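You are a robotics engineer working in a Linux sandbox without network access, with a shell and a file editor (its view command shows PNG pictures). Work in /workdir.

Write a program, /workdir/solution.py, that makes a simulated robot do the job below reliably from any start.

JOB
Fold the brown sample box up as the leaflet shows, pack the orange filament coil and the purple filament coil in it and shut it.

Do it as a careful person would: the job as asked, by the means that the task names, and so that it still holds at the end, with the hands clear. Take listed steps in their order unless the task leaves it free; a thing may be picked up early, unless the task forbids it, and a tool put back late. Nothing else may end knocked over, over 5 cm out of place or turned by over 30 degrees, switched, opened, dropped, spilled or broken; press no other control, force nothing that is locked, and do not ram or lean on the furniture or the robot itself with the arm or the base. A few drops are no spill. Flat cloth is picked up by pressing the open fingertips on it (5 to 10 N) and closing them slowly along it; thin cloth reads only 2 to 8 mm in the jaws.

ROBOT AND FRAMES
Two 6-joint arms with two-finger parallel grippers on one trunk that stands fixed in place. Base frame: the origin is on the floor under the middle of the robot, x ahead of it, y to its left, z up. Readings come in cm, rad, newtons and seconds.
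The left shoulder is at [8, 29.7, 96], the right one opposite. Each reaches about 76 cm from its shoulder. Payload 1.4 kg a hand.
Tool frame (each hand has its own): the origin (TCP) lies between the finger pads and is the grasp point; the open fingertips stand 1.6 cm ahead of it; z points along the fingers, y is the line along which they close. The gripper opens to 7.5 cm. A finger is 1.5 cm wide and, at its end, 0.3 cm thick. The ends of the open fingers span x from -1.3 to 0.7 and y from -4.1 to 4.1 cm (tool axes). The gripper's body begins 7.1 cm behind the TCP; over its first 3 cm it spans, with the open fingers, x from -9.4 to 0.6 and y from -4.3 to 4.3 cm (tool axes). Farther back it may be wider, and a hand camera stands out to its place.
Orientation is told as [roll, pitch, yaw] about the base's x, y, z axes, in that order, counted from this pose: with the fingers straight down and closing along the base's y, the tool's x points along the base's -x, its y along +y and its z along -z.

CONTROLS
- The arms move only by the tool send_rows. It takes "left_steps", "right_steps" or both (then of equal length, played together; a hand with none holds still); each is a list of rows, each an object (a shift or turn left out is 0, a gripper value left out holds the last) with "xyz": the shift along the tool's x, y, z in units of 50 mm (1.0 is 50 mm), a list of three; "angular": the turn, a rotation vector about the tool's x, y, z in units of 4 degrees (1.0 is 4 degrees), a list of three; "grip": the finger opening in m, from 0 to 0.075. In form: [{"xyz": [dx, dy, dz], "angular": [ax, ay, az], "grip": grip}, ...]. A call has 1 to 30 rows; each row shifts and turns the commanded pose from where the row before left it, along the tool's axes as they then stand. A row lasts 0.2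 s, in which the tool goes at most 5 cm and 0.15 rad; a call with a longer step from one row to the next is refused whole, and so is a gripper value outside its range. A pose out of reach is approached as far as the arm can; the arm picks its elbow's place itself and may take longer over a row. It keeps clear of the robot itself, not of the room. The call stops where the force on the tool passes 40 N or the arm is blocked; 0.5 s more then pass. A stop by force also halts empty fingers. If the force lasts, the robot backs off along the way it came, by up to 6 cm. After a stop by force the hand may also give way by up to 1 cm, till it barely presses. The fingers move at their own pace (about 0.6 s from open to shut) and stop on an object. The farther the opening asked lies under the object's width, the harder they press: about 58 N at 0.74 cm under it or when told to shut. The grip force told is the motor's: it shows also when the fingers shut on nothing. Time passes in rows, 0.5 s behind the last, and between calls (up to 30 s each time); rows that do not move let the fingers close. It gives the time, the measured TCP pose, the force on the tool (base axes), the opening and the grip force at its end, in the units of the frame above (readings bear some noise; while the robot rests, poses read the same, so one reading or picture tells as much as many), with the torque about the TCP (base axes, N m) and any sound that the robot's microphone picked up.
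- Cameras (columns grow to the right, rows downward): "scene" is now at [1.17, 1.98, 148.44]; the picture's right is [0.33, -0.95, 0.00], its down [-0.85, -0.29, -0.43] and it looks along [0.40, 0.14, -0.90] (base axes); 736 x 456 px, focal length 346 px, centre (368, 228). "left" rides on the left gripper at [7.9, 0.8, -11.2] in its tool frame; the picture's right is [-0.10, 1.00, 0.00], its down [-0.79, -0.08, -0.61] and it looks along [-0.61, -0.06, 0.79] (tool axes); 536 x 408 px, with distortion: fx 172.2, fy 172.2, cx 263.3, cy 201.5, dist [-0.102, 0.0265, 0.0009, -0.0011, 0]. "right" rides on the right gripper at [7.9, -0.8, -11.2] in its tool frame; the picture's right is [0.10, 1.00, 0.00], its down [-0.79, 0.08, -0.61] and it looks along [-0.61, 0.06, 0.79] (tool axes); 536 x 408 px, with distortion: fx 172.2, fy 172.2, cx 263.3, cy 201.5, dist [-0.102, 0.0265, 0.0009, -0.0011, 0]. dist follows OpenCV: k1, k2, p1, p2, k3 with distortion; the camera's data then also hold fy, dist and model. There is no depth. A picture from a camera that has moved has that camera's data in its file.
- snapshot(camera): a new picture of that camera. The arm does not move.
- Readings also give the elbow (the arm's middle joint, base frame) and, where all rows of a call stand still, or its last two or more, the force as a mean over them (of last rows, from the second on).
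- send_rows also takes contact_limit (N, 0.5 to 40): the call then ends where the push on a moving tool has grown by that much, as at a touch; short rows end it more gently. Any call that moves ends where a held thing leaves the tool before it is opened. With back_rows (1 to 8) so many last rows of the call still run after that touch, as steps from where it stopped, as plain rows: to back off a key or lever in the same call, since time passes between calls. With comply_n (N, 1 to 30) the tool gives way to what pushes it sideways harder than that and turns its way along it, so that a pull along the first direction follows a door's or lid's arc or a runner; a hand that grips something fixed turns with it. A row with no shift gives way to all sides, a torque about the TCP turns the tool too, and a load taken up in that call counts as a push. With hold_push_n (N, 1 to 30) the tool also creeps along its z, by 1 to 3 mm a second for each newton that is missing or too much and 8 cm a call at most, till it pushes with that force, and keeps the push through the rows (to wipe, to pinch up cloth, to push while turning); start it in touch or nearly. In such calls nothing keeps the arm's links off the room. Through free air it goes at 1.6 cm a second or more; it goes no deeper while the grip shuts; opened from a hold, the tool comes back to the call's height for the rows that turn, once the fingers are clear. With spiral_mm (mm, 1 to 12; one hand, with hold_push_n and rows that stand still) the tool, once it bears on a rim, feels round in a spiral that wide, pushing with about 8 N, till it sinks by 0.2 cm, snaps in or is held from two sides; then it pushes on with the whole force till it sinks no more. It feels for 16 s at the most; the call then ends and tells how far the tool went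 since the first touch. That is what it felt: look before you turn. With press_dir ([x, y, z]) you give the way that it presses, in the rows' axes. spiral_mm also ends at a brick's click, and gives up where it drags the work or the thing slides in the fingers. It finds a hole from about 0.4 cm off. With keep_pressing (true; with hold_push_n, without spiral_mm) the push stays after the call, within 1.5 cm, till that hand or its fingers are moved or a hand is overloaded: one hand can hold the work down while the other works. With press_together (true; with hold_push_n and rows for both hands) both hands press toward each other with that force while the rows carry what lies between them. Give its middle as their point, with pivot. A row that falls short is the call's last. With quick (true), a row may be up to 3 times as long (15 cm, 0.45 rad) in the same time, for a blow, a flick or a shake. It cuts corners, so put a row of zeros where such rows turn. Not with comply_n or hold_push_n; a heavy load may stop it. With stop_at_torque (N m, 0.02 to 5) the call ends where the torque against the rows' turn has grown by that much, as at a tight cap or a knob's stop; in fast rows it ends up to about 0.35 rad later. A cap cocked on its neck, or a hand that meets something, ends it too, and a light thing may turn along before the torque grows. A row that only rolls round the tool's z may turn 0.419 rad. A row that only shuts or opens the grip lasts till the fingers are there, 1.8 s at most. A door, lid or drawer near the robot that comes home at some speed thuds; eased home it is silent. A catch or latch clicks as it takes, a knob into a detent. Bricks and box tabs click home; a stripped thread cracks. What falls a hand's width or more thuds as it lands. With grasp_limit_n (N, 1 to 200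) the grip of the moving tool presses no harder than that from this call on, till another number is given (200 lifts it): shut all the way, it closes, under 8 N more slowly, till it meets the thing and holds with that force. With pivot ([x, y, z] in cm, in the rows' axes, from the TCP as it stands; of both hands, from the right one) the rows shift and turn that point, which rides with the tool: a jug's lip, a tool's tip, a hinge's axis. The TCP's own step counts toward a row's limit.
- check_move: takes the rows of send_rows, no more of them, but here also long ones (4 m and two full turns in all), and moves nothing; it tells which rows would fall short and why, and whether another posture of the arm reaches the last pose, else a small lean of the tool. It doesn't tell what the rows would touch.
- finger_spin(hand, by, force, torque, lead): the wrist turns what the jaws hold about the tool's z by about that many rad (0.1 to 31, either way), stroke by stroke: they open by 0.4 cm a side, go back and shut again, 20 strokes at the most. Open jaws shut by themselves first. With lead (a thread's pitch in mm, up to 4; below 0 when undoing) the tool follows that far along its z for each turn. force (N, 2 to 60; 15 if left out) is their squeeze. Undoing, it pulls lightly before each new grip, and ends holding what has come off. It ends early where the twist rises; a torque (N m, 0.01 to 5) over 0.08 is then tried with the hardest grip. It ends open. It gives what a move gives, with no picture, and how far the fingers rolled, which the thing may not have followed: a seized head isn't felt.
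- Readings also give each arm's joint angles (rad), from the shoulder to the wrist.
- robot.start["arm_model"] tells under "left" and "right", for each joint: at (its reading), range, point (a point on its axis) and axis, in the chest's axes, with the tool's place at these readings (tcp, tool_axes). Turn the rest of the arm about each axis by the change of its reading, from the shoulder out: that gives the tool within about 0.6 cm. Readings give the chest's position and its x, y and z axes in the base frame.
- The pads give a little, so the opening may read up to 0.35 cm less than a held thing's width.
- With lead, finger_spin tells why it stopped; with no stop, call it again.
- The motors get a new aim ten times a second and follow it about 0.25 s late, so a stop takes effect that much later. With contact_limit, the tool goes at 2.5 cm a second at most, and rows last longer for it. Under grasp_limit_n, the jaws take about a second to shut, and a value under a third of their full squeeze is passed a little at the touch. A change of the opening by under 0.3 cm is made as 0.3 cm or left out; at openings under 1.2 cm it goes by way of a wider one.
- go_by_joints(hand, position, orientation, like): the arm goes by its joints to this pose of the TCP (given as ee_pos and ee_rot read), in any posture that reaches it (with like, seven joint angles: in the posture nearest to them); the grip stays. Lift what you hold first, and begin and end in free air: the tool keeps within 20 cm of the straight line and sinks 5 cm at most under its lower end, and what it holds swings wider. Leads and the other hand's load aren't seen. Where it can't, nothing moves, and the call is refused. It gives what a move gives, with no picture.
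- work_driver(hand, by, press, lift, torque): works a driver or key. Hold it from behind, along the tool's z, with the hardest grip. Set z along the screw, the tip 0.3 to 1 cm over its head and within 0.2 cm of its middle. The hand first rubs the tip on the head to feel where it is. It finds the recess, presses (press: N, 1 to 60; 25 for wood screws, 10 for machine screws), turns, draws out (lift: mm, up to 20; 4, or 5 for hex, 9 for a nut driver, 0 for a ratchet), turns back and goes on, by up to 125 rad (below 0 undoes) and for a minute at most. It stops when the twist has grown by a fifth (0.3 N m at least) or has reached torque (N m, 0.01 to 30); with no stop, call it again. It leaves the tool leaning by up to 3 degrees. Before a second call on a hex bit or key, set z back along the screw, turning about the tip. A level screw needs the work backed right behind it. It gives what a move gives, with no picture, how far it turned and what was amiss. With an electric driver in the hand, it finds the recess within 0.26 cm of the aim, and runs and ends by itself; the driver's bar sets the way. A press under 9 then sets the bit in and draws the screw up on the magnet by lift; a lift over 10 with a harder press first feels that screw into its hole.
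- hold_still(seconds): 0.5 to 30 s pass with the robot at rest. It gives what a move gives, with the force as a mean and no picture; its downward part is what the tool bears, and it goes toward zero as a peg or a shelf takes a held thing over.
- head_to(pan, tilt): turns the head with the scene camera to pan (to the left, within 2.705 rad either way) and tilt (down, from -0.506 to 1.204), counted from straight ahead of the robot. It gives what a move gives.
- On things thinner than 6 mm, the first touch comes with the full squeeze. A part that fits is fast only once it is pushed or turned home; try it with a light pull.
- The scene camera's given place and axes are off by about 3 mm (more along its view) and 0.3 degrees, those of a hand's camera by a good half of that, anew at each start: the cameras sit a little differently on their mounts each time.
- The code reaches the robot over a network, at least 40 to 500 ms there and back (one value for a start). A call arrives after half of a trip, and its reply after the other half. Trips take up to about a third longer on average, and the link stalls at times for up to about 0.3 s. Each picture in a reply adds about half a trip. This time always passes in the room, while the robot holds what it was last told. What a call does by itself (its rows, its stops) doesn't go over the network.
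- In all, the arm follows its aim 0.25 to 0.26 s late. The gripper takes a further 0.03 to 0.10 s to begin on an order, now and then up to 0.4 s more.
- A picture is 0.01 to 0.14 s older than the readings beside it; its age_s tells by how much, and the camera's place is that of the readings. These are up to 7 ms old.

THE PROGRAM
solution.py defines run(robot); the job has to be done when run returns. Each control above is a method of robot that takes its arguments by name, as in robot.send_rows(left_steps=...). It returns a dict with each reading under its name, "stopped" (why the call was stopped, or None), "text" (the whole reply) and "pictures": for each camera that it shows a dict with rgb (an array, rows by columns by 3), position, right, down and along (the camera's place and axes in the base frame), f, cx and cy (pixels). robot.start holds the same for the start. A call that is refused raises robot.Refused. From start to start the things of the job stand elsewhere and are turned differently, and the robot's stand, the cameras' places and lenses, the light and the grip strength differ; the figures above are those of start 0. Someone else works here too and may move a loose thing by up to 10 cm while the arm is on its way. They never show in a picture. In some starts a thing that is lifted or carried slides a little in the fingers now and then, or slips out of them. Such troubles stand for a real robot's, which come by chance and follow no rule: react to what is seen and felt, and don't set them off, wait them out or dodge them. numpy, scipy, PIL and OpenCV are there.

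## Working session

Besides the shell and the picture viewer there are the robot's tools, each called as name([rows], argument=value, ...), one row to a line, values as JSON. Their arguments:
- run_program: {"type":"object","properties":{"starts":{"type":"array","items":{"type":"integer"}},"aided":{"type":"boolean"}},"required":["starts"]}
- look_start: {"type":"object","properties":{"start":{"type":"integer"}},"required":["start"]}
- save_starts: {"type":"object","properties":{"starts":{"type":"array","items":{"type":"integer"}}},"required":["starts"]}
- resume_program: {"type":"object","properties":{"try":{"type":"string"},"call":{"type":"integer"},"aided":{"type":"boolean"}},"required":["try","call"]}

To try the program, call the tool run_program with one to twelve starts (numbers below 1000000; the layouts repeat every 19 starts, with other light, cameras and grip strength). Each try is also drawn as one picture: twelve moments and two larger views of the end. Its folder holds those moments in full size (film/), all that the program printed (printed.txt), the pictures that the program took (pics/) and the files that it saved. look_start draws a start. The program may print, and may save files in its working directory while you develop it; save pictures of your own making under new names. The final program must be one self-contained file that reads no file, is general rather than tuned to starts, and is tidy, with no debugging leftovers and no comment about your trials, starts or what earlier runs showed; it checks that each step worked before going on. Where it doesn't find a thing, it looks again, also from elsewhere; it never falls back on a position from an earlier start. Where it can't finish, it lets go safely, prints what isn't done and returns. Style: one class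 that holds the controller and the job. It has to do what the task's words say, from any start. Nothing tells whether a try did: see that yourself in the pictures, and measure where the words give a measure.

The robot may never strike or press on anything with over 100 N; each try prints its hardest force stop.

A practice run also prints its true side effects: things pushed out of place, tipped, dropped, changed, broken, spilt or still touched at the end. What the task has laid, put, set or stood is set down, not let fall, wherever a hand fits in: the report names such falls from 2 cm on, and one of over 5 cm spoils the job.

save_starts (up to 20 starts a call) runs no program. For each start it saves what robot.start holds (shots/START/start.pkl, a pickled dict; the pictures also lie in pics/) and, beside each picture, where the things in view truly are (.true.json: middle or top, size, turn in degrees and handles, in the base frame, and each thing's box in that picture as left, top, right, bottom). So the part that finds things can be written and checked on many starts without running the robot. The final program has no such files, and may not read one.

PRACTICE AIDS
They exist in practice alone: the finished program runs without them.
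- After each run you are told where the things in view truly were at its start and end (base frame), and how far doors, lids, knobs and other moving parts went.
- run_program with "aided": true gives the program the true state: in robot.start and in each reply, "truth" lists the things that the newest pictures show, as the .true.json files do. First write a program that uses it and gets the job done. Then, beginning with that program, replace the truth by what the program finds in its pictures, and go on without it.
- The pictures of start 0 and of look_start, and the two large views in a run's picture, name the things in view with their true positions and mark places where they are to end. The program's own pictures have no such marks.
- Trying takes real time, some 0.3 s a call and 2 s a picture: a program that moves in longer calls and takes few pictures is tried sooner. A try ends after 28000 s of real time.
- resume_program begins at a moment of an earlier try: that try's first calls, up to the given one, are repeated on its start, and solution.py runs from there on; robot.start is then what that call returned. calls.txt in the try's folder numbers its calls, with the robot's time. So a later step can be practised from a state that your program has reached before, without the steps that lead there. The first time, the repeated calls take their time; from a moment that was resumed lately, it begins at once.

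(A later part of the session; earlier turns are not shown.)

```bash
cd /workdir && cat src/c_job.py
```

```text
    def look(self, camera="left"):
        return self.see(camera)

    # ---- raising a panel from the table ----

    def jaws(self, name, inner, roll, gap, grip=None, press=0.0, step=None, even=False):
        """The jaws across a crease: the inner fingertip so far out and up from it, the outer one raised by roll."""
        crease = CREASES[name]
        outward = np.append(polar(1, crease.bearing), 0)
        aside = -np.sign(lean(crease.yaw)[:, 1] @ outward) * gap / 2
        point = self.at(np.append(crease.place, inner[1]) + inner[0] * outward, lean(crease.yaw, crease.bearing, roll),
                        gap if grip is None else grip, aside, (0, 0, -press), step)
        return point._replace(aside=0.0) if even else point

    def most_roll(self, name, inner, gap):
        joints = self.aim["left"]
        for roll in range(15, CREASES[name].roll + 1, 5):
            joints, miss = self.solve("left", *self.jaws(name, inner, roll + 2, gap)[:2], joints)
            if miss > 0.3:
                return max(roll - 5, 15)
        return roll

    def review(self, name, angle, spread, shift=0.4):
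        """Look at a panel that has just been let go."""
        if self.unsure["left"]:
            self.anchor("left")
        self.expect(name, angle, spread)
        self.loosen(shift, 2 * shift)
        self.look()

    def pry(self, name, press):
        """Pinch the panel between its crease and its edge and roll the hand, so that it stays up a little."""
        out, up = polar(CREASES[name].width, self.fold(name))
        gap, most = min(out + 1.9, 7.5), min(self.most_roll(name, (0, CARD), out), 45)
        inner, level = out + 0.55 - gap, -2.3
        landed = self.jaws(name, (inner, CARD), level, gap, press=11, even=True)
        self.move(left=[self.jaws(name, (inner, 1.4 + up), level, gap), self.jaws(name, (inner, CARD), level, gap, step=0.5)])
        self.move(left=[landed] + [landed._replace(grip=grip, step=99) for grip in steps(gap, out - 0.2, 0.45)]
                  + [self.jaws(name, (-0.3, CARD), roll, out + 0.1, out - (0.5 if roll < 24 else 0.8),
                               min(press, 11 + 2 * (roll + 3)), 99)
                     for roll in np.r_[level + 1, level + 1, level + 1, steps(level + 1, 16, 3.2), steps(16, most, 5)]], sliding=True)
        outward = yawed(self.state[2] + CREASES[name].bearing)[:, 0]
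        roll = np.degrees(np.arcsin(self.aimed("left")[1][:, 2] @ outward))
        self.move(left=[self.jaws(name, (-0.3, 0.6), roll, 7.5), self.jaws(name, (-0.5, 4), 0.7 * roll, 7.5),
                        self.jaws(name, (-1, 5.5), -2, 7.5)])
        self.review(name, self.fold(name) + 10, 8)

    def clamp(self, name):
        """Shut the jaws on the raised panel's edge, which stands it upright; gives the radius of the fingertips."""
        width, start = CREASES[name].width, self.fold(name)
        out, up = polar(width, start)
        depth = min(up - 0.1, 2.4)
        path = [self.jaws(name, (out - 6, up + 1.5), 0, 7.5), self.jaws(name, (out - 6, up - depth + 0.3), 0, 7.5, step=1)]
        for angle in np.arange(start, 89, 8):
            edge, gap = polar(width, angle), depth / np.tan(np.radians(angle)) + CARD
            gap = min(gap, out + CARD)
            path.append(self.jaws(name, (edge[0] + 0.15 - gap, edge[1] - depth + 0.15), 0, gap, press=3, step=99))
        path.append(self.jaws(name, (-0.15, width - depth + 0.15), 0, CARD, 0, 3))
        self.move(left=path)
        self.tips('clamped')
        return width - depth

    def clamped(self, name, radius, angle, grip=0.0):
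        return self.jaws(name, polar(radius, angle) + polar(CARD / 2, angle + 90) + [0, CARD / 2], angle - 90, CARD, grip, 3, 99)

    def bend(self, name, radius, angle):
        """Lay the clamped panel over as far as the wrist can follow, and let it go where it comes to rest."""
        angle = min(angle, 90 + self.most_roll(name, polar(radius, 135), CARD))
        self.move(left=[self.clamped(name, radius, a) for a in steps(90, angle, 5)])
        self.tips('clamp rolled')
        self.now = self.robot.hold_still(seconds=2)
        rest = 0.6 * angle - 5
        out, up = polar(CREASES[name].width, rest)
        self.move(left=[self.clamped(name, radius, a) for a in steps(angle, min(rest + 10, 90), 7)]
                  + [self.jaws(name, (out - 5, up - 1.5), 0, 7.5, step=1), self.jaws(name, (out - 5, up + 1.5), 0, 7.5)])
        self.review(name, rest, 10, 0.7)

    def press_over(self, name, angle, seconds=2, press=22):
        """With one fingertip holding the box down behind the crease, lay the panel over with the other."""
        width, start = CREASES[name].width, self.fold(name)
        out, up = polar(width, start)
        behind = min(6.7 - out, width + 0.8)
        roll = min(self.most_roll(name, (-behind, CARD), 4), 35)
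        radius = min(behind * np.sin(np.radians(roll)), width - 1.2)

        def pressing(angle):
            span = polar(radius, angle) + polar(CARD / 2, angle - 90) + [behind, -0.3]
            return self.jaws(name, (-behind, 0.45), np.degrees(np.arctan2(span[1], span[0])), np.hypot(*span),
                             press=press, step=99, even=True)

        path = [self.jaws(name, (-behind, up + 1.5), 2, 7.5), self.jaws(name, (-behind, CARD), 2, 7.5, step=1.2),
                self.jaws(name, (-behind, CARD), 2, 7.5, press=press)]
        shut = behind * np.cos(np.radians(roll)) + CARD
        path += [self.jaws(name, (-behind, CARD + 0.15 * part), 2 + part * (roll - 2), 7.5 + part ** 2 * (shut - 7.5),
                           press=press, step=99) for part in steps(0, 1, 0.11)]
        self.move(left=path)
        self.tips(f'anchored behind {behind:.1f} roll {roll} radius {radius:.1f}')
        self.move(left=[pressing(a) for a in steps(90 + roll, angle, 5)])
        self.tips('pressed')
        self.now = self.robot.hold_still(seconds=seconds)
        rest = 0.6 * angle - 4
        out, up = polar(width, rest)
        self.move(left=[self.jaws(name, (-behind, CARD), 15, 7.5, press=15, step=1),
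                        self.jaws(name, (-behind, CARD), 2, 7.5, step=1), self.jaws(name, (-behind, up + 1.5), 2, 7.5)])
        self.review(name, rest - 4, 10, 0.7)

    def carry(self, hand, place):
        """Slide the box, which that hand holds, to this x, y and yaw."""
        tip, rotation = self.local(self.aimed(hand)[0]), yawed(-self.state[2]) @ self.aimed(hand)[1]
        self.state[BOX] = place
        self.move(1.5, **{hand: [self.at(tip + rotation[:, 2] * TIP, rotation)]})
        self.loosen(0.5, 1.5)

    def drag_box(self, place, hands):
        """Press the fingertips on the flat blank and slide it to this x, y and yaw; turning it takes both hands."""
        start, u, v = self.state[BOX].copy(), np.clip(40 - self.state[0], -5, 5), 11 if len(hands) > 1 else 5
        if len(hands) == 1:
            place = np.r_[place[:2], start[2]]

        def pressing(height, press=0.0, step=None):
            return {hand: self.on_floor(hand, u, v, height, press, step) for hand in hands}

        def through(*stages):
            self.move(**{hand: [stage[hand] for stage in stages] for hand in hands})

        self.swing(**pressing(8))
        for hand in hands:
            self.see(hand)
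        through(pressing(2), pressing(CARD, step=0.7), pressing(CARD, 9))
        stages = [pressing(CARD, 9, 1.5)]
        for part in steps(0, 1, 1 / max(np.linalg.norm((place - start) * [1, 1, 0.2]), 1)):
            self.state[BOX] = start + part * (place - start)
            stages.append({hand: point._replace(push=point.push + 4.2 * unit(point.position - stages[-1][hand].position))
                           for hand, point in pressing(CARD, 9, 1.5).items()})
        through(*stages[1:])
        through(pressing(CARD), pressing(8))
        self.loosen(1, 3)
        self.see("left")

    def raise_panel(self, name, rest, place=None):
        self.swing(left=self.jaws(name, (-1, 9), -2, 7.5))
        self.move(left=[self.jaws(name, (-1, 4), -2, 7.5)])
        self.look()
        presses = 0
        for attempt in range(10):
            if self.fold(name) > rest - 4 or presses == 2:
                break
            try:
                if self.fold(name) < 22:
                    self.pry(name, 17)
                elif self.fold(name) < 48:
                    radius = self.clamp(name)
                    if place is not None:
                        self.carry("left", place)
                    self.bend(name, radius, min(130, (rest + 5) / 0.6))
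                else:
                    self.press_over(name, min((rest + 4) / 0.6 + 10, 178))
                    presses += 1
            except Halted:
                self.back_off("left", 7.5)
                self.review(name, self.fold(name) + 10, 12, 0.8)
        self.move(left=[self.jaws(name, (-3, 9), 0, 7.5)])

    def lay_side(self, side):
        """While the right hand holds the box down, lay a side wall over onto the floor, so that it springs back upright."""
        name = ("side", side)
        out = polar(5.8, self.fold(name))[0]

        def touching(out, up, inward=0.0, down=0.0, step=None):
            return self.at((side * (7.65 + out), 4, up), lean(-90, -90, 18), 0, 0.0, (-side * inward, 0, -down), step)

        self.swing(left=touching(out + 2, 10))
        self.hold_floor("right", -3 * side, 4)
        force, inside = 3.0, -3.7
        self.move(left=[touching(out + 2, 4), touching(out + 0.4, 4, step=0.8), touching(0.4, 4, 1.5, step=0.7),
                        touching(-1.5, 3.6, force, step=0.6), touching(inside, 3.1, force, 1, 0.5)])
        for _ in range(4):
            short = side * self.tip("left")[0] - 7.65 - inside
            if short < 0.2:
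                break
            force += min(1.2 * short, 1.5)
            self.move(left=[touching(inside, 3.1, force, 1)])
        self.move(left=[touching(inside, 2.9, force, 3, 0.3)])
        self.now = self.robot.hold_still(seconds=1)
        self.move(left=[touching(inside, 3.3, step=1), touching(-2, 4.2), touching(1.5, 4.5), touching(1.5, 10)])
        self.leave_floor("right", -3 * side, 4)
        for end in (-1, 1):
            self.expect(("ear", side, end), -2, 4)
        self.review(name, 80, 5, 0.5)

    # ---- the ears ----

    def on_ear(self, ear, angle, height, grip, press=0.0, step=None):
        """The jaws across an ear that stands at this angle, the fingertips so far up its side wall."""
        _, side, end = ear
        rotation, shift = panel_frames({("side", side): min(self.fold(("side", side)) + 5, 90), ear: angle})[ear]
        x, z = np.array([0, side * end, 0]), np.array([-side, 0, 0])
        tip = rotation @ [side * (7.65 + height), end * (7.82 + (3.4 if side < 0 else 4.4)), 0] + shift
        tool = np.array([x, np.cross(z, x), z]).T @ about([0, 1, 0], -20 * (side > 0))
        return self.at(tip, rotation @ tool, grip, 0.0, (0, 0, -press), step)

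    def fold_ear(self, hand, ear, angle, press):
        start, height = max(self.fold(ear), -10), 3.9
        gap = min(3.5 + 0.12 * (start - self.fold(ear)), 7.5)
        self.swing(**{hand: self.on_ear(ear, start, 9, gap)})
        self.see(hand)
        self.move(**{hand: [self.on_ear(ear, start, 6.5, gap), self.on_ear(ear, start, height, gap, step=1),
                            self.on_ear(ear, start, height, 0.3), self.on_ear(ear, start, height, 0)]})
        self.move(**{hand: [self.on_ear(ear, a, height, 0, np.interp(a, [0, 70], [0, press]), 99)
                            for a in steps(start, angle, 6)]})
        rest = 0.6 * angle - 5
        self.move(**{hand: [self.on_ear(ear, a, height, 0, press, 99) for a in steps(angle, rest, 7)]
                     + [self.on_ear(ear, rest, height, 3), self.on_ear(ear, rest, 9, 3)]})
        self.expect(ear, rest - 5, 8)
        self.expect(("side", ear[1]), self.fold(("side", ear[1])), 3)
        self.loosen(0.7, 3)
        self.see(hand)

    def shift_box(self, place):
        """Take the box by the top of a side wall and slide it to this x, y and yaw."""
        name = ("side", 1 if self.state[0] + place[0] < 72 else -1)
        out, up = polar(5.8, self.fold(name))

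        def across(out, up, grip, step=None):
            return self.at((name[1] * (7.65 + out), 1.5, up), lean(-90), grip, step=step)

        self.swing(left=across(out, 9, 4))
        self.see("left")
        self.move(left=[across(out, 6.5, 4), across(out - 0.3, 4.2, 4, 1.2), across(0.2, 4.2, 0.3), across(0, 4.2, 0)])
        self.carry("left", place)
        self.move(left=[across(0.3, 4.2, 3.5), across(0.8, 9, 4)])
        self.loosen(0.5, 1.5)
        self.see("left")

    # ---- the front wall ----

    def on_floor(self, hand, u, v, height, press=0.0, step=None):
        """The shut fingertips over the box's floor, so far from its middle towards that hand, leaning away from the other."""
        side = 1 if hand == "left" else -1
        return self.at((u, side * v, height), lean(0, -90 * side, 28) @ about([0, 1, 0], -15), 0, 0.0, (0, 0, -press), step)

    def hold_floor(self, hand, u=1, v=2.5):
        self.swing(**{hand: self.on_floor(hand, u, v + 1.5, 10)})
        self.see(hand)
        self.move(**{hand: [self.on_floor(hand, u, v, 2), self.on_floor(hand, u, v, CARD, step=0.7),
                            self.on_floor(hand, u, v, CARD, 4)]})
        for press in (17, 12, 9) if hand == "left" else (8, 7, 6):
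            with suppress(Halted):
                return self.move(**{hand: [self.on_floor(hand, u, v, CARD, press)]})

    def leave_floor(self, hand, u=1, v=2.5):
        self.move(**{hand: [self.on_floor(hand, u, v, CARD), self.on_floor(hand, u, v + 1.5, 10), self.on_floor(hand, u, v + 27, 14)]})

    def on_inner(self, u, front, roll, radius, grip, force=0.0, step=None):
        """The jaws across the inner wall, which stands on the front wall's end and leans by roll towards the lid."""
        out, up = polar(6.49, front) + polar(radius, 90 + roll)
        return self.at((u, -8.15 - out, CARD / 2 + up), lean(0, -90, roll) @ about([0, 1, 0], -12), grip,
                       0.0, (0, *polar(force, 90 - front)), step)

    def take_inner(self, u):
        clear = self.on_inner(u, 0, -48, 8, 4.5)
        self.swing(right=clear._replace(position=clear.position + [0, 0, 6]))
        self.look("right")
        self.move(right=[self.on_inner(u, 0, -48, 7.5, 4.5), self.on_inner(u, 0, -48, 3.6, 4.5, step=1.2),
                         self.on_inner(u, 0, -48, 3.6, 0.3), self.on_inner(u, 0, -48, 3.6, 0)])

    def leave_inner(self, u):
        clear = self.on_inner(u, 0, -48, 8, 4.5)
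        self.move(right=[self.on_inner(u, 0, -48, 3.6, 4.5), clear, clear._replace(position=clear.position + [0, 0, 6])])

    def lift_front(self):
        """Lift the front wall by the inner wall, so that it stays half up."""
        self.take_inner(0)
        self.move(right=[self.on_inner(0, a, np.interp(a, [0, 56, 84], [-48, 5, 18]), 3.6, 0, 3.5, 99) for a in steps(0, 84, 4)])
        self.tips('lifted', 'right')
        self.move(right=[self.on_inner(0, a, np.interp(a, [46, 84], [-8, 18]), 3.6, 0, 0, 99) for a in steps(84, 46, 6)]
                  + [self.on_inner(0, 45, -9, 3.6, 4.5), self.on_inner(0, 45, -9, 8, 4.5)])
        self.expect("front", 44, 6)
        self.expect("inner", self.fold("inner"), 5)

    def straddle(self, outer, inner, grip=None, push=(0, 0), step=None):
        """One fingertip outside the front wall at (v, w), the other at a place on the inner wall."""
        span = np.subtract(inner, outer)
        gap = np.hypot(*span)
        rotation = lean(0, 90, np.degrees(np.arctan2(span[1], span[0]))) @ about([0, 1, 0], -10)
        return self.at((0, *outer), rotation, gap if grip is None else grip, -gap / 2, (0, *push), step)._replace(aside=0.0)

    @staticmethod
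    def inner_face(front, top, total):
        """Where the fingertip bears on the inner wall, in (v, w); total is the top's and the inner wall's fold."""
        return ([-8.15, CARD / 2] + polar(5.81, 180 - front) + polar(0.68, 180 - front - top)
                + polar(4, 180 - front - total) + polar(CARD / 2, 270 - front - total))

    # ---- the back wall and the lid ----

    def on_flap(self, back, roll, radius, grip, step=None):
        """The jaws across the flap while the back wall and the lid stand at this angle."""
        out, up = polar(21.14, back) + polar(radius, 90 + roll)
        return self.at((0, 8.15 + out, CARD / 2 + up), lean(0, 90, roll) @ about([0, 1, 0], -15), grip, step=step)

    def behind_lid(self, radius, angle, roll, step=None):
        out, up = polar(radius, angle)
        return self.at((0, 8.15 + out, CARD / 2 + up), lean(0, -90, roll) @ about([0, 1, 0], -15), 0, step=step)

    def raise_back(self):
        start = self.fold("flap") - 90
        self.swing(left=self.on_flap(0, start, 9, 4.5))
        self.see("left")
        self.hold_floor("right")
        start = self.fold("flap") - 90
        self.move(left=[self.on_flap(0, start, 6.5, 4.5), self.on_flap(0, start, 3, 4.5, 1.2), self.on_flap(0, start, 3, 0.3),
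                        self.on_flap(0, start, 3, 0)])
        self.move(left=[self.on_flap(a, min(start + a, start + 0.75 * a + 3), 3, 0, 99) for a in steps(0, 55, 3)])
        self.now = self.robot.hold_still(seconds=1)
        self.move(left=[self.on_flap(a, start + 0.75 * a + 3, 3, 0, 99) for a in steps(55, 27, 4)]
                  + [self.on_flap(26, start + 24, 3, 4.5), self.on_flap(26, start + 24, 8, 4.5), self.on_flap(35, 0, 12, 4.5)])
        self.expect("back", 26, 5)
        self.expect("lid", 0, 2)
        self.expect("flap", self.fold("flap"), 5)
        self.see("left")
        back = self.fold("back")
        self.move(left=[self.behind_lid(29, back + 8, 20), self.behind_lid(26, back - 9, 50), self.behind_lid(19, back - 8, 50)])
        self.move(left=[self.behind_lid(np.interp(a, [25, 60], [19, 16]), a, 50, 99) for a in steps(back - 8, 98, 4)])
        self.now = self.robot.hold_still(seconds=2)
        self.move(left=[self.behind_lid(16, 60, 50), self.behind_lid(22, 35, 50), self.behind_lid(28, 35, 40)])
        self.leave_floor("right")
        self.expect("back", 48, 6)
        self.expect("lid", 3, 5)
        self.see("right")

    def closing(self, angle, push, radius=4.5):
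        """One fingertip holds the back wall upright; the other has laid the lid over by this angle."""
        span = [-0.3, 1.37] + polar(radius, 90 + angle) + polar(CARD / 2, angle)
        gap = np.hypot(*span)
        return self.at((0, 8.45, 4.6), lean(0, -90, np.degrees(np.arctan2(span[1], -span[0]))), gap, gap / 2, (0, *push),
                       0.5)._replace(aside=0.0)

    def close_lid(self):
        block = lean(0, 90, 35)
        self.swing(right=self.at((0, -13, 9), block, 0))
        self.see("right")
        self.move(right=[self.at((0, -10.5, 3.5), block), self.at((0, -8.7, 3.5), block, step=0.7)])
        behind = lean(0, -90, 62)
        self.move(left=[self.at((0, 24, 5), behind, 0), self.at((0, 15, 2.6), behind), self.at((0, 12, 3), behind)])
        for outer, gap, push in (((10.3, 4), 3, 3), ((8.9, 4.6), 5.5, 3)):
            self.move(left=[self.at((0, *outer), behind, gap, gap / 2, (0, -push, 0), 0.8)])
        for angle, push in ((15, (-4, -1)), (30, (-4, -2)), (45, (-4, -4)), (60, (-4, -6)), (75, (-4, -8)), (90, (-4, -12))):
            self.move(left=[self.closing(angle, push)])
        self.move(right=[self.at((0, -11, 5), block), self.at((0, -11, 9), block), self.at((0, -5.5, 9), block)])
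        self.move(right=[self.at((0, -5.5, 6.1), block, step=0.6)])
        self.move(right=[self.at((0, -5.5, 6.1), block, push=(0, 0, -15))])
        self.now = self.robot.hold_still(seconds=5)
        self.move(left=[self.closing(80, (0, 0))._replace(grip=7.5), self.at((0, 12, 13), lean(0, -90, 25))])
        self.move(right=[self.at((0, -5.5, 6.1), block), self.at((0, -5.5, 8), block, step=0.5)])
        self.move(right=[self.at((0, -14, 14), block)])
```

```bash
cd /workdir && cat src/a_head.py
```

```text
"""Fold a flat mailer box, pack two filament coils in it and shut it.

Lengths are in cm. The box frame has its origin on the table under the middle of the box's floor:
u runs towards the far side wall, v towards the lid, w up. Side -1 is near the robot, side +1 far.
"""
import re
from collections import namedtuple
from contextlib import suppress
from types import SimpleNamespace

import cv2
import numpy as np
from scipy.spatial.transform import Rotation

TABLE = 74.0
CARD = 0.3
TIP = 1.6  # the fingertips stand this far ahead of the TCP
HANDS = ("left", "right")
DOWN = np.diag([-1.0, 1.0, -1.0])
JOINTS = [0, 1, 3, 4, 5, 6]
FINGERS = np.array([(x, side * (0.3 + 0.28 * back), -back)  # corners of the shut fingers' end, from their tips
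                    for back in (0, 1.3) for x in (0.7, -0.8 - 0.6 * back) for side in (-1, 1)])


def unit(vector):
    vector = np.asarray(vector, float)
    return vector / np.maximum(np.linalg.norm(vector, axis=-1, keepdims=True), 1e-9)


def turn(rotvec):
    """The rotation matrix of a rotation vector."""
    return cv2.Rodrigues(np.asarray(rotvec, float))[0]


def rotvec(matrix):
    return Rotation.from_matrix(matrix).as_rotvec()


def about(axis, degrees):
    return turn(unit(axis) * np.radians(degrees))


def yawed(degrees):
    return about([0, 0, 1], degrees)


def polar(radius, degrees):
    return radius * np.array([np.cos(np.radians(degrees)), np.sin(np.radians(degrees))])


def steps(start, end, most):
    """Evenly spaced values after start up to end, at most so far apart."""
    return np.linspace(start, end, int(abs(end - start) / most) + 2)[1:]


def nearest_rotation(matrix):
    left, _, right = np.linalg.svd(np.asarray(matrix, float))
    return left @ right


def box_panels():
    """name: (parent, a point on the crease, the crease's axis, outline), all on the flat blank."""
    def mirrored(half):
        return half + [(-u, v) for u, v in reversed(half)]

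    panels = {
        "floor": (None, (0, 0), (1, 0), mirrored([(7.65, -8.15), (7.65, 8.15)])),
        "front": ("floor", (0, -8.15), (-1, 0), mirrored([(7.65, -13.96), (7.65, -8.15)])),
        "top": ("front", (0, -13.96), (-1, 0), mirrored([(7.35, -14.64), (7.35, -13.96)])),
        "inner": ("top", (0, -14.64), (-1, 0), mirrored([(7.15, -20.25), (7.3, -14.64)])),
        "back": ("floor", (0, 8.15), (1, 0), mirrored([(7.65, 8.15), (7.65, 13.97)])),
        "lid": ("back", (0, 13.97), (1, 0), mirrored([(7.2, 13.97), (7.2, 29.29)])),
        "flap": ("lid", (0, 29.29), (1, 0), mirrored([(6.75, 29.29), (5.6, 34.3)])),
    }
    side = [(7.65, -7.82), (13.45, -7.82), (13.45, 7.82), (7.65, 7.82)]
    ear = [(7.95, 7.82), (13.25, 7.82), (13.25, 12.1), (12.2, 13.72), (7.95, 13.72)]
    wing = [(7.2, 14.55), (8.2, 14.7), (9.3, 15.4), (10.9, 17.4), (12.2, 19.9), (12.2, 26.6), (7.2, 28.6)]
    for s in (-1, 1):
        panels["side", s] = ("floor", (7.65 * s, 0), (0, -s), [(s * u, v) for u, v in side])
        panels["wing", s] = ("lid", (7.2 * s, 0), (0, -s), [(s * u, v) for u, v in wing])
        for end in (-1, 1):
            panels["ear", s, end] = (("side", s), (0, 7.82 * end), (end, 0), [(s * u, end * v) for u, v in ear])
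    return panels


PANELS = box_panels()


def panel_frames(folds):
    """name: (rotation, shift) that carry a point of the flat blank's mid-plane into the box frame."""
    frames = {None: (np.eye(3), np.array([0, 0, CARD / 2]))}
    for name, (parent, point, axis, _) in PANELS.items():
        rotation, shift = frames[parent]
        fold = about([*axis, 0], folds.get(name, 0.0))
        point = np.array([*point, 0.0])
        frames[name] = (rotation @ fold, shift + rotation @ (point - fold @ point))
    return frames


def panel_sides(name):
    """The start, end and outward normal of each side of a panel's outline."""
    corners = np.array(PANELS[name][3], float)
    ends = np.roll(corners, -1, 0)
    normals = unit((ends - corners)[:, ::-1])  * [1, -1]
    normals *= np.sign(((corners - corners.mean(0)) * normals).sum(1))[:, None]
    return corners, ends, normals


def edge_samples(spacing):
    """Points along cut edges and creases: panel, point, direction, outward normal, is a crease."""
    def on_crease(name, point):
        _, origin, axis, outline = PANELS[name]
        off = np.subtract(outline + [point], origin)
        across, along = off @ [axis[1], -axis[0]], off @ axis
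        hinged = along[:-1][np.abs(across[:-1]) < 0.01]
        return name != "floor" and abs(across[-1]) < 0.01 and hinged.min() < along[-1] < hinged.max()

    found = []
    for index, name in enumerate(PANELS):
        children = [child for child in PANELS if PANELS[child][0] == name]
        for start, end, normal in zip(*panel_sides(name)):
            length = np.linalg.norm(end - start)
            count = int(length / spacing)
            for part in (np.arange(count) + 0.5) / max(count, 1):
                point = start + part * (end - start)
                if not any(on_crease(child, point) for child in children):
                    found.append((index, [*point, 0], [*unit(end - start), 0], [*normal, 0], on_crease(name, point)))
    return [np.array(column) for column in zip(*found)]


SIDES = {name: panel_sides(name) for name in PANELS}
SAMPLES = edge_samples(0.9)
NAMES = list(PANELS)
CARRIED = np.eye(len(NAMES), dtype=bool)  # [panel, crease]: folding that crease moves that panel
for _index, _name in enumerate(NAMES[1:], 1):
    CARRIED[_index] |= CARRIED[NAMES.index(PANELS[_name][0])]

# The estimate: the box's x, y and yaw, the folds (degrees), and for each arm its errors
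# (six joint zeros in rad, the base's shift, the camera's shift on its mount), then the head camera's shift and turn.
BOX = slice(0, 3)
FOLDS = slice(3, 3 + len(NAMES))
ERRORS = {"left": slice(FOLDS.stop, FOLDS.stop + 12), "right": slice(FOLDS.stop + 12, FOLDS.stop + 24)}
HEAD = slice(FOLDS.stop + 24, FOLDS.stop + 30)
SIZE = HEAD.stop
JOINT_FRICTION = np.array([0.006, 0.020, 0.016, 0.032, 0.016, 0.019])  # rad that a joint trails its command
JOINT_STIFFNESS = np.array([8000, 8000, 8000, 760, 760, 760])  # N cm per rad
MOST_LEAD = 13  # a command farther than this from the tool counts as a blocked arm
Waypoint = namedtuple("Waypoint", "position rotation grip push aside step")
Row = namedtuple("Row", "joints grip push aside miss")

# Where the left hand works on the panels that it raises from the table: a point on the crease, the bearing
# away from it, the panel's width, the tool's yaw, and how far the tool may roll there.
Crease = namedtuple("Crease", "place bearing width yaw roll")
CREASES = {"flap": Crease((0, 29.29), 90, 5.0, 0, 60), "inner": Crease((-2, -14.55), -90, 5.7, 0, 45),
           **{("side", s): Crease((7.65 * s, 3), 90 - 90 * s, 5.8, -90, 55) for s in (-1, 1)},
           **{("wing", s): Crease((7.2 * s, 23), 90 - 90 * s, 5.0, -90, 60) for s in (-1, 1)}}


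def camera_of(picture):
    axes = nearest_rotation(np.array([picture["right"], picture["down"], picture["along"]]).T)
    return SimpleNamespace(position=np.array(picture["position"], float), axes=axes, f=picture["f"],
                           centre=np.array([picture["cx"], picture["cy"]]), rgb=picture["rgb"],
                           dist=np.array(picture.get("dist", np.zeros(5)), float))


def project(camera, points):
    local = (points - camera.position) @ camera.axes
    depth = np.maximum(local[..., 2], 1e-3)
    x, y = local[..., 0] / depth, local[..., 1] / depth
    r2 = np.minimum(x * x + y * y, 20)
    k1, k2, p1, p2, k3 = camera.dist
    gain = 1 + r2 * (k1 + r2 * (k2 + r2 * k3))
    return camera.centre + camera.f * np.stack([x * gain + 2 * p1 * x * y + p2 * (r2 + 2 * x * x),
                                                y * gain + 2 * p2 * x * y + p1 * (r2 + 2 * y * y)], -1)


def colour_features(rgb):
    """Brightness, redness and greenness on a log scale, so that the light's strength drops out."""
    log = np.log(cv2.GaussianBlur(rgb.astype(np.float32), (0, 0), 0.6) + 12)
    red, green, blue = cv2.split(log)
    return cv2.merge([(red + green + blue) / 3, 2 * (red - blue), 3 * green - 1.5 * (red + blue)])


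def placed_panels(state):
    """Rotation and shift of every panel in the base frame."""
    frames = panel_frames(dict(zip(NAMES, state[FOLDS])))
    yaw = yawed(state[2])
    return (np.array([yaw @ frames[name][0] for name in NAMES]),
            np.array([yaw @ frames[name][1] + [state[0], state[1], TABLE] for name in NAMES]))


def edge_profiles(camera, features, state, reach, panels=None):
    """For each edge sample in view: how much the picture looks like that edge, reach pixels to either side."""
    rotations, shifts = placed_panels(state)
    chosen = slice(None) if panels is None else panels[SAMPLES[0]]
    panel, point, along, outward, crease = (column[chosen] for column in SAMPLES)
    point, along, outward = (np.einsum("nij,nj->ni", rotations[panel], v) for v in (point, along, outward))
    point += shifts[panel]
    view = unit(camera.position - point)
    distance = np.linalg.norm(camera.position - point, axis=1)
    seen = view @ camera.axes[:, 2] < -0.3
    for index, name in enumerate(NAMES):
        start, eye = (point - shifts[index]) @ rotations[index], (camera.position - shifts[index]) @ rotations[index]
        part = start[:, 2] / (start[:, 2] - eye[2] + 1e-9)
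        hit = start[:, :2] + part[:, None] * (eye[:2] - start[:, :2])
        corners, _, normals = SIDES[name]
        inside = ((hit[:, None] - corners) * normals).sum(2).max(1) < 0.3
        seen &= ~(inside & (np.abs(start[:, 2]) > 0.2) & (part > 0) & (part < 1) & (panel != index))
    face = rotations[panel][:, :, 2]
    rim = point + face * np.sign((face * view).sum(1))[:, None] * CARD / 2
    point = np.where((((outward * view).sum(1) > 0) & ~crease)[:, None], point, rim)
    pixel = project(camera, point)
    seen &= (pixel > 5).all(1) & (pixel < np.array(features.shape[1::-1]) - 5).all(1)
    if seen.sum() < 3:
        return None
    panel, point, along, outward, crease, rim, pixel, distance = (
        v[seen] for v in (panel, point, along, outward, crease, rim, pixel, distance))
    tangent = unit(project(camera, point + 0.1 * along) - pixel)
    normal = tangent[:, ::-1] * [1, -1]
    normal *= np.sign(((project(camera, point + 0.1 * outward) - pixel) * normal).sum(1) + 1e-9)[:, None]
    thickness = np.abs(((project(camera, rim) - pixel) * normal).sum(1))
    scale = np.clip(0.13 * camera.f / distance, 0.75, 2.0)
    offsets = np.arange(-reach, reach + 0.01, 0.5)
    smear = (np.linspace(-2.4, 2.4, 5) * scale[:, None])[:, None, :, None] * tangent[:, None, None]

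    def colours(aside):
        grid = pixel[:, None, None] + (offsets + aside[:, None])[:, :, None, None] * normal[:, None, None] + smear
        taken = cv2.remap(features, grid.reshape(len(pixel), -1, 2).astype(np.float32), None, cv2.INTER_LINEAR,
                          borderMode=cv2.BORDER_REPLICATE)
        return taken.reshape(len(pixel), len(offsets), 5, 3).mean(2)

    inner, middle, outer = (colours(k * (thickness + 1.5 * scale)) for k in (-1, 0, 1))
    before, after = colours(-3 * scale)[..., 0], colours(3 * scale)[..., 0]
    cut = np.linalg.norm(inner - outer, axis=2) + 2 * np.maximum(np.minimum(inner, outer) - middle, 0)[..., 0]
    groove = 2.5 * np.maximum((before + after) / 2 - middle[..., 0] - np.abs(before - after) / 4, 0)
    flat = crease & (np.abs(state[FOLDS])[panel] < 20)
    response = np.sqrt(np.where(flat[:, None], groove, cut)) * ((inner[..., 1] > 0.25) & (outer[..., 1] > 0.15))
    slope = np.stack([((project(camera, point + 0.01 * e) - pixel) * normal).sum(1) / 0.01 for e in np.eye(3)], 1)
    hinges = [(shifts[i] + rotations[i] @ [*PANELS[name][1], 0], rotations[i] @ [*PANELS[name][2], 0])
              for i, name in enumerate(NAMES)]
    by_state = np.zeros((len(pixel), FOLDS.stop))
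    by_state[:, :2] = slope[:, :2]
    by_state[:, 2] = np.radians(np.cross(point - [state[0], state[1], 0], slope)[:, 2])
    for index, (origin, axis) in enumerate(hinges[1:], 1):
        by_state[:, FOLDS.start + index] = np.radians(np.cross(point - origin, slope) @ axis) * CARRIED[panel, index]
    by_camera = -np.hstack([slope, np.cross(point - camera.position, slope)])
    return SimpleNamespace(panel=panel, pixel=pixel, normal=normal, offsets=offsets, response=response,
                           by_state=by_state, by_camera=by_camera)


def arm_of(start, hand):
    model, chest = start["arm_model"][hand], np.array(start["chest position"])
    return SimpleNamespace(at=np.array(model["at"])[JOINTS], limits=np.array(model["range"])[JOINTS],
                           points=np.array(model["point"])[JOINTS] + chest, axes=unit(np.array(model["axis"])[JOINTS]),
                           tcp=np.array(model["tcp"]) + chest, tool=nearest_rotation(np.array(model["tool_axes"]).T))


def forward(arm, joints):
    """The TCP, the tool's axes, and a point on and the direction of each joint's axis."""
    rotation, shift, points, axes = np.eye(3), np.zeros(3), [], []
    for point, axis, angle in zip(arm.points, arm.axes, joints - arm.at):
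        points.append(rotation @ point + shift)
        axes.append(rotation @ axis)
        rotation = rotation @ turn(axis * angle)
        shift = points[-1] - rotation @ point
    return rotation @ arm.tcp + shift, rotation @ arm.tool, np.array(points), np.array(axes)


def jacobian(point, points, axes):
    arms = point - points
    return np.vstack([(axes[:, [1, 2, 0]] * arms[:, [2, 0, 1]] - axes[:, [2, 0, 1]] * arms[:, [1, 2, 0]]).T, axes.T])


def inverse(arm, position, rotation, joints, low, high):
    """Joint angles between low and high for a pose, and by how much (cm) they miss it."""
    weights = np.array([1, 1, 1, 12, 12, 12])
    for _ in range(40):
        tcp, tool, points, axes = forward(arm, joints)
        error = np.r_[position - tcp, cv2.Rodrigues(rotation @ tool.T)[0][:, 0]] * weights
        if error @ error < 1e-4:
            break
        slope = jacobian(tcp, points, axes) * weights[:, None]
        step = np.linalg.solve(slope.T @ slope + 0.5 * np.eye(6), slope.T @ error)
        stuck = ((joints <= low) & (step < 0)) | ((joints >= high) & (step > 0))
        if stuck.any():
            slope[:, stuck] = 0
            step = np.linalg.solve(slope.T @ slope + 0.5 * np.eye(6), slope.T @ error)
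        if np.abs(step).max() < 2e-4:
            break
        joints = np.clip(joints + step * min(1, 0.4 / np.abs(step).max()), low, high)
    return joints, np.linalg.norm(error)


def sag(arm, joints):
    """How far the hand's weight bends the wrist joints beyond their readings."""
    _, tool, points, axes = forward(arm, joints)
    moment = np.cross(points[5] - points, [0, 0, -1.0]) + np.cross(2.2 * tool[:, 2], [0, 0, -1.0])
    return (moment * axes).sum(1) * [0, 0, 0, 0.0025, 0.0025, 0]


def lean(yaw, towards=0.0, tilt=0.0):
    """The upright tool turned by yaw (0: its camera on the -u side), its fingers then tilted towards a bearing."""
    return yawed(towards) @ about([0, -1, 0], tilt) @ yawed(yaw - towards) @ DOWN


class Halted(Exception):
    """A move ended before its last row."""


class Stuck(Exception):
    """The job cannot go on."""
```

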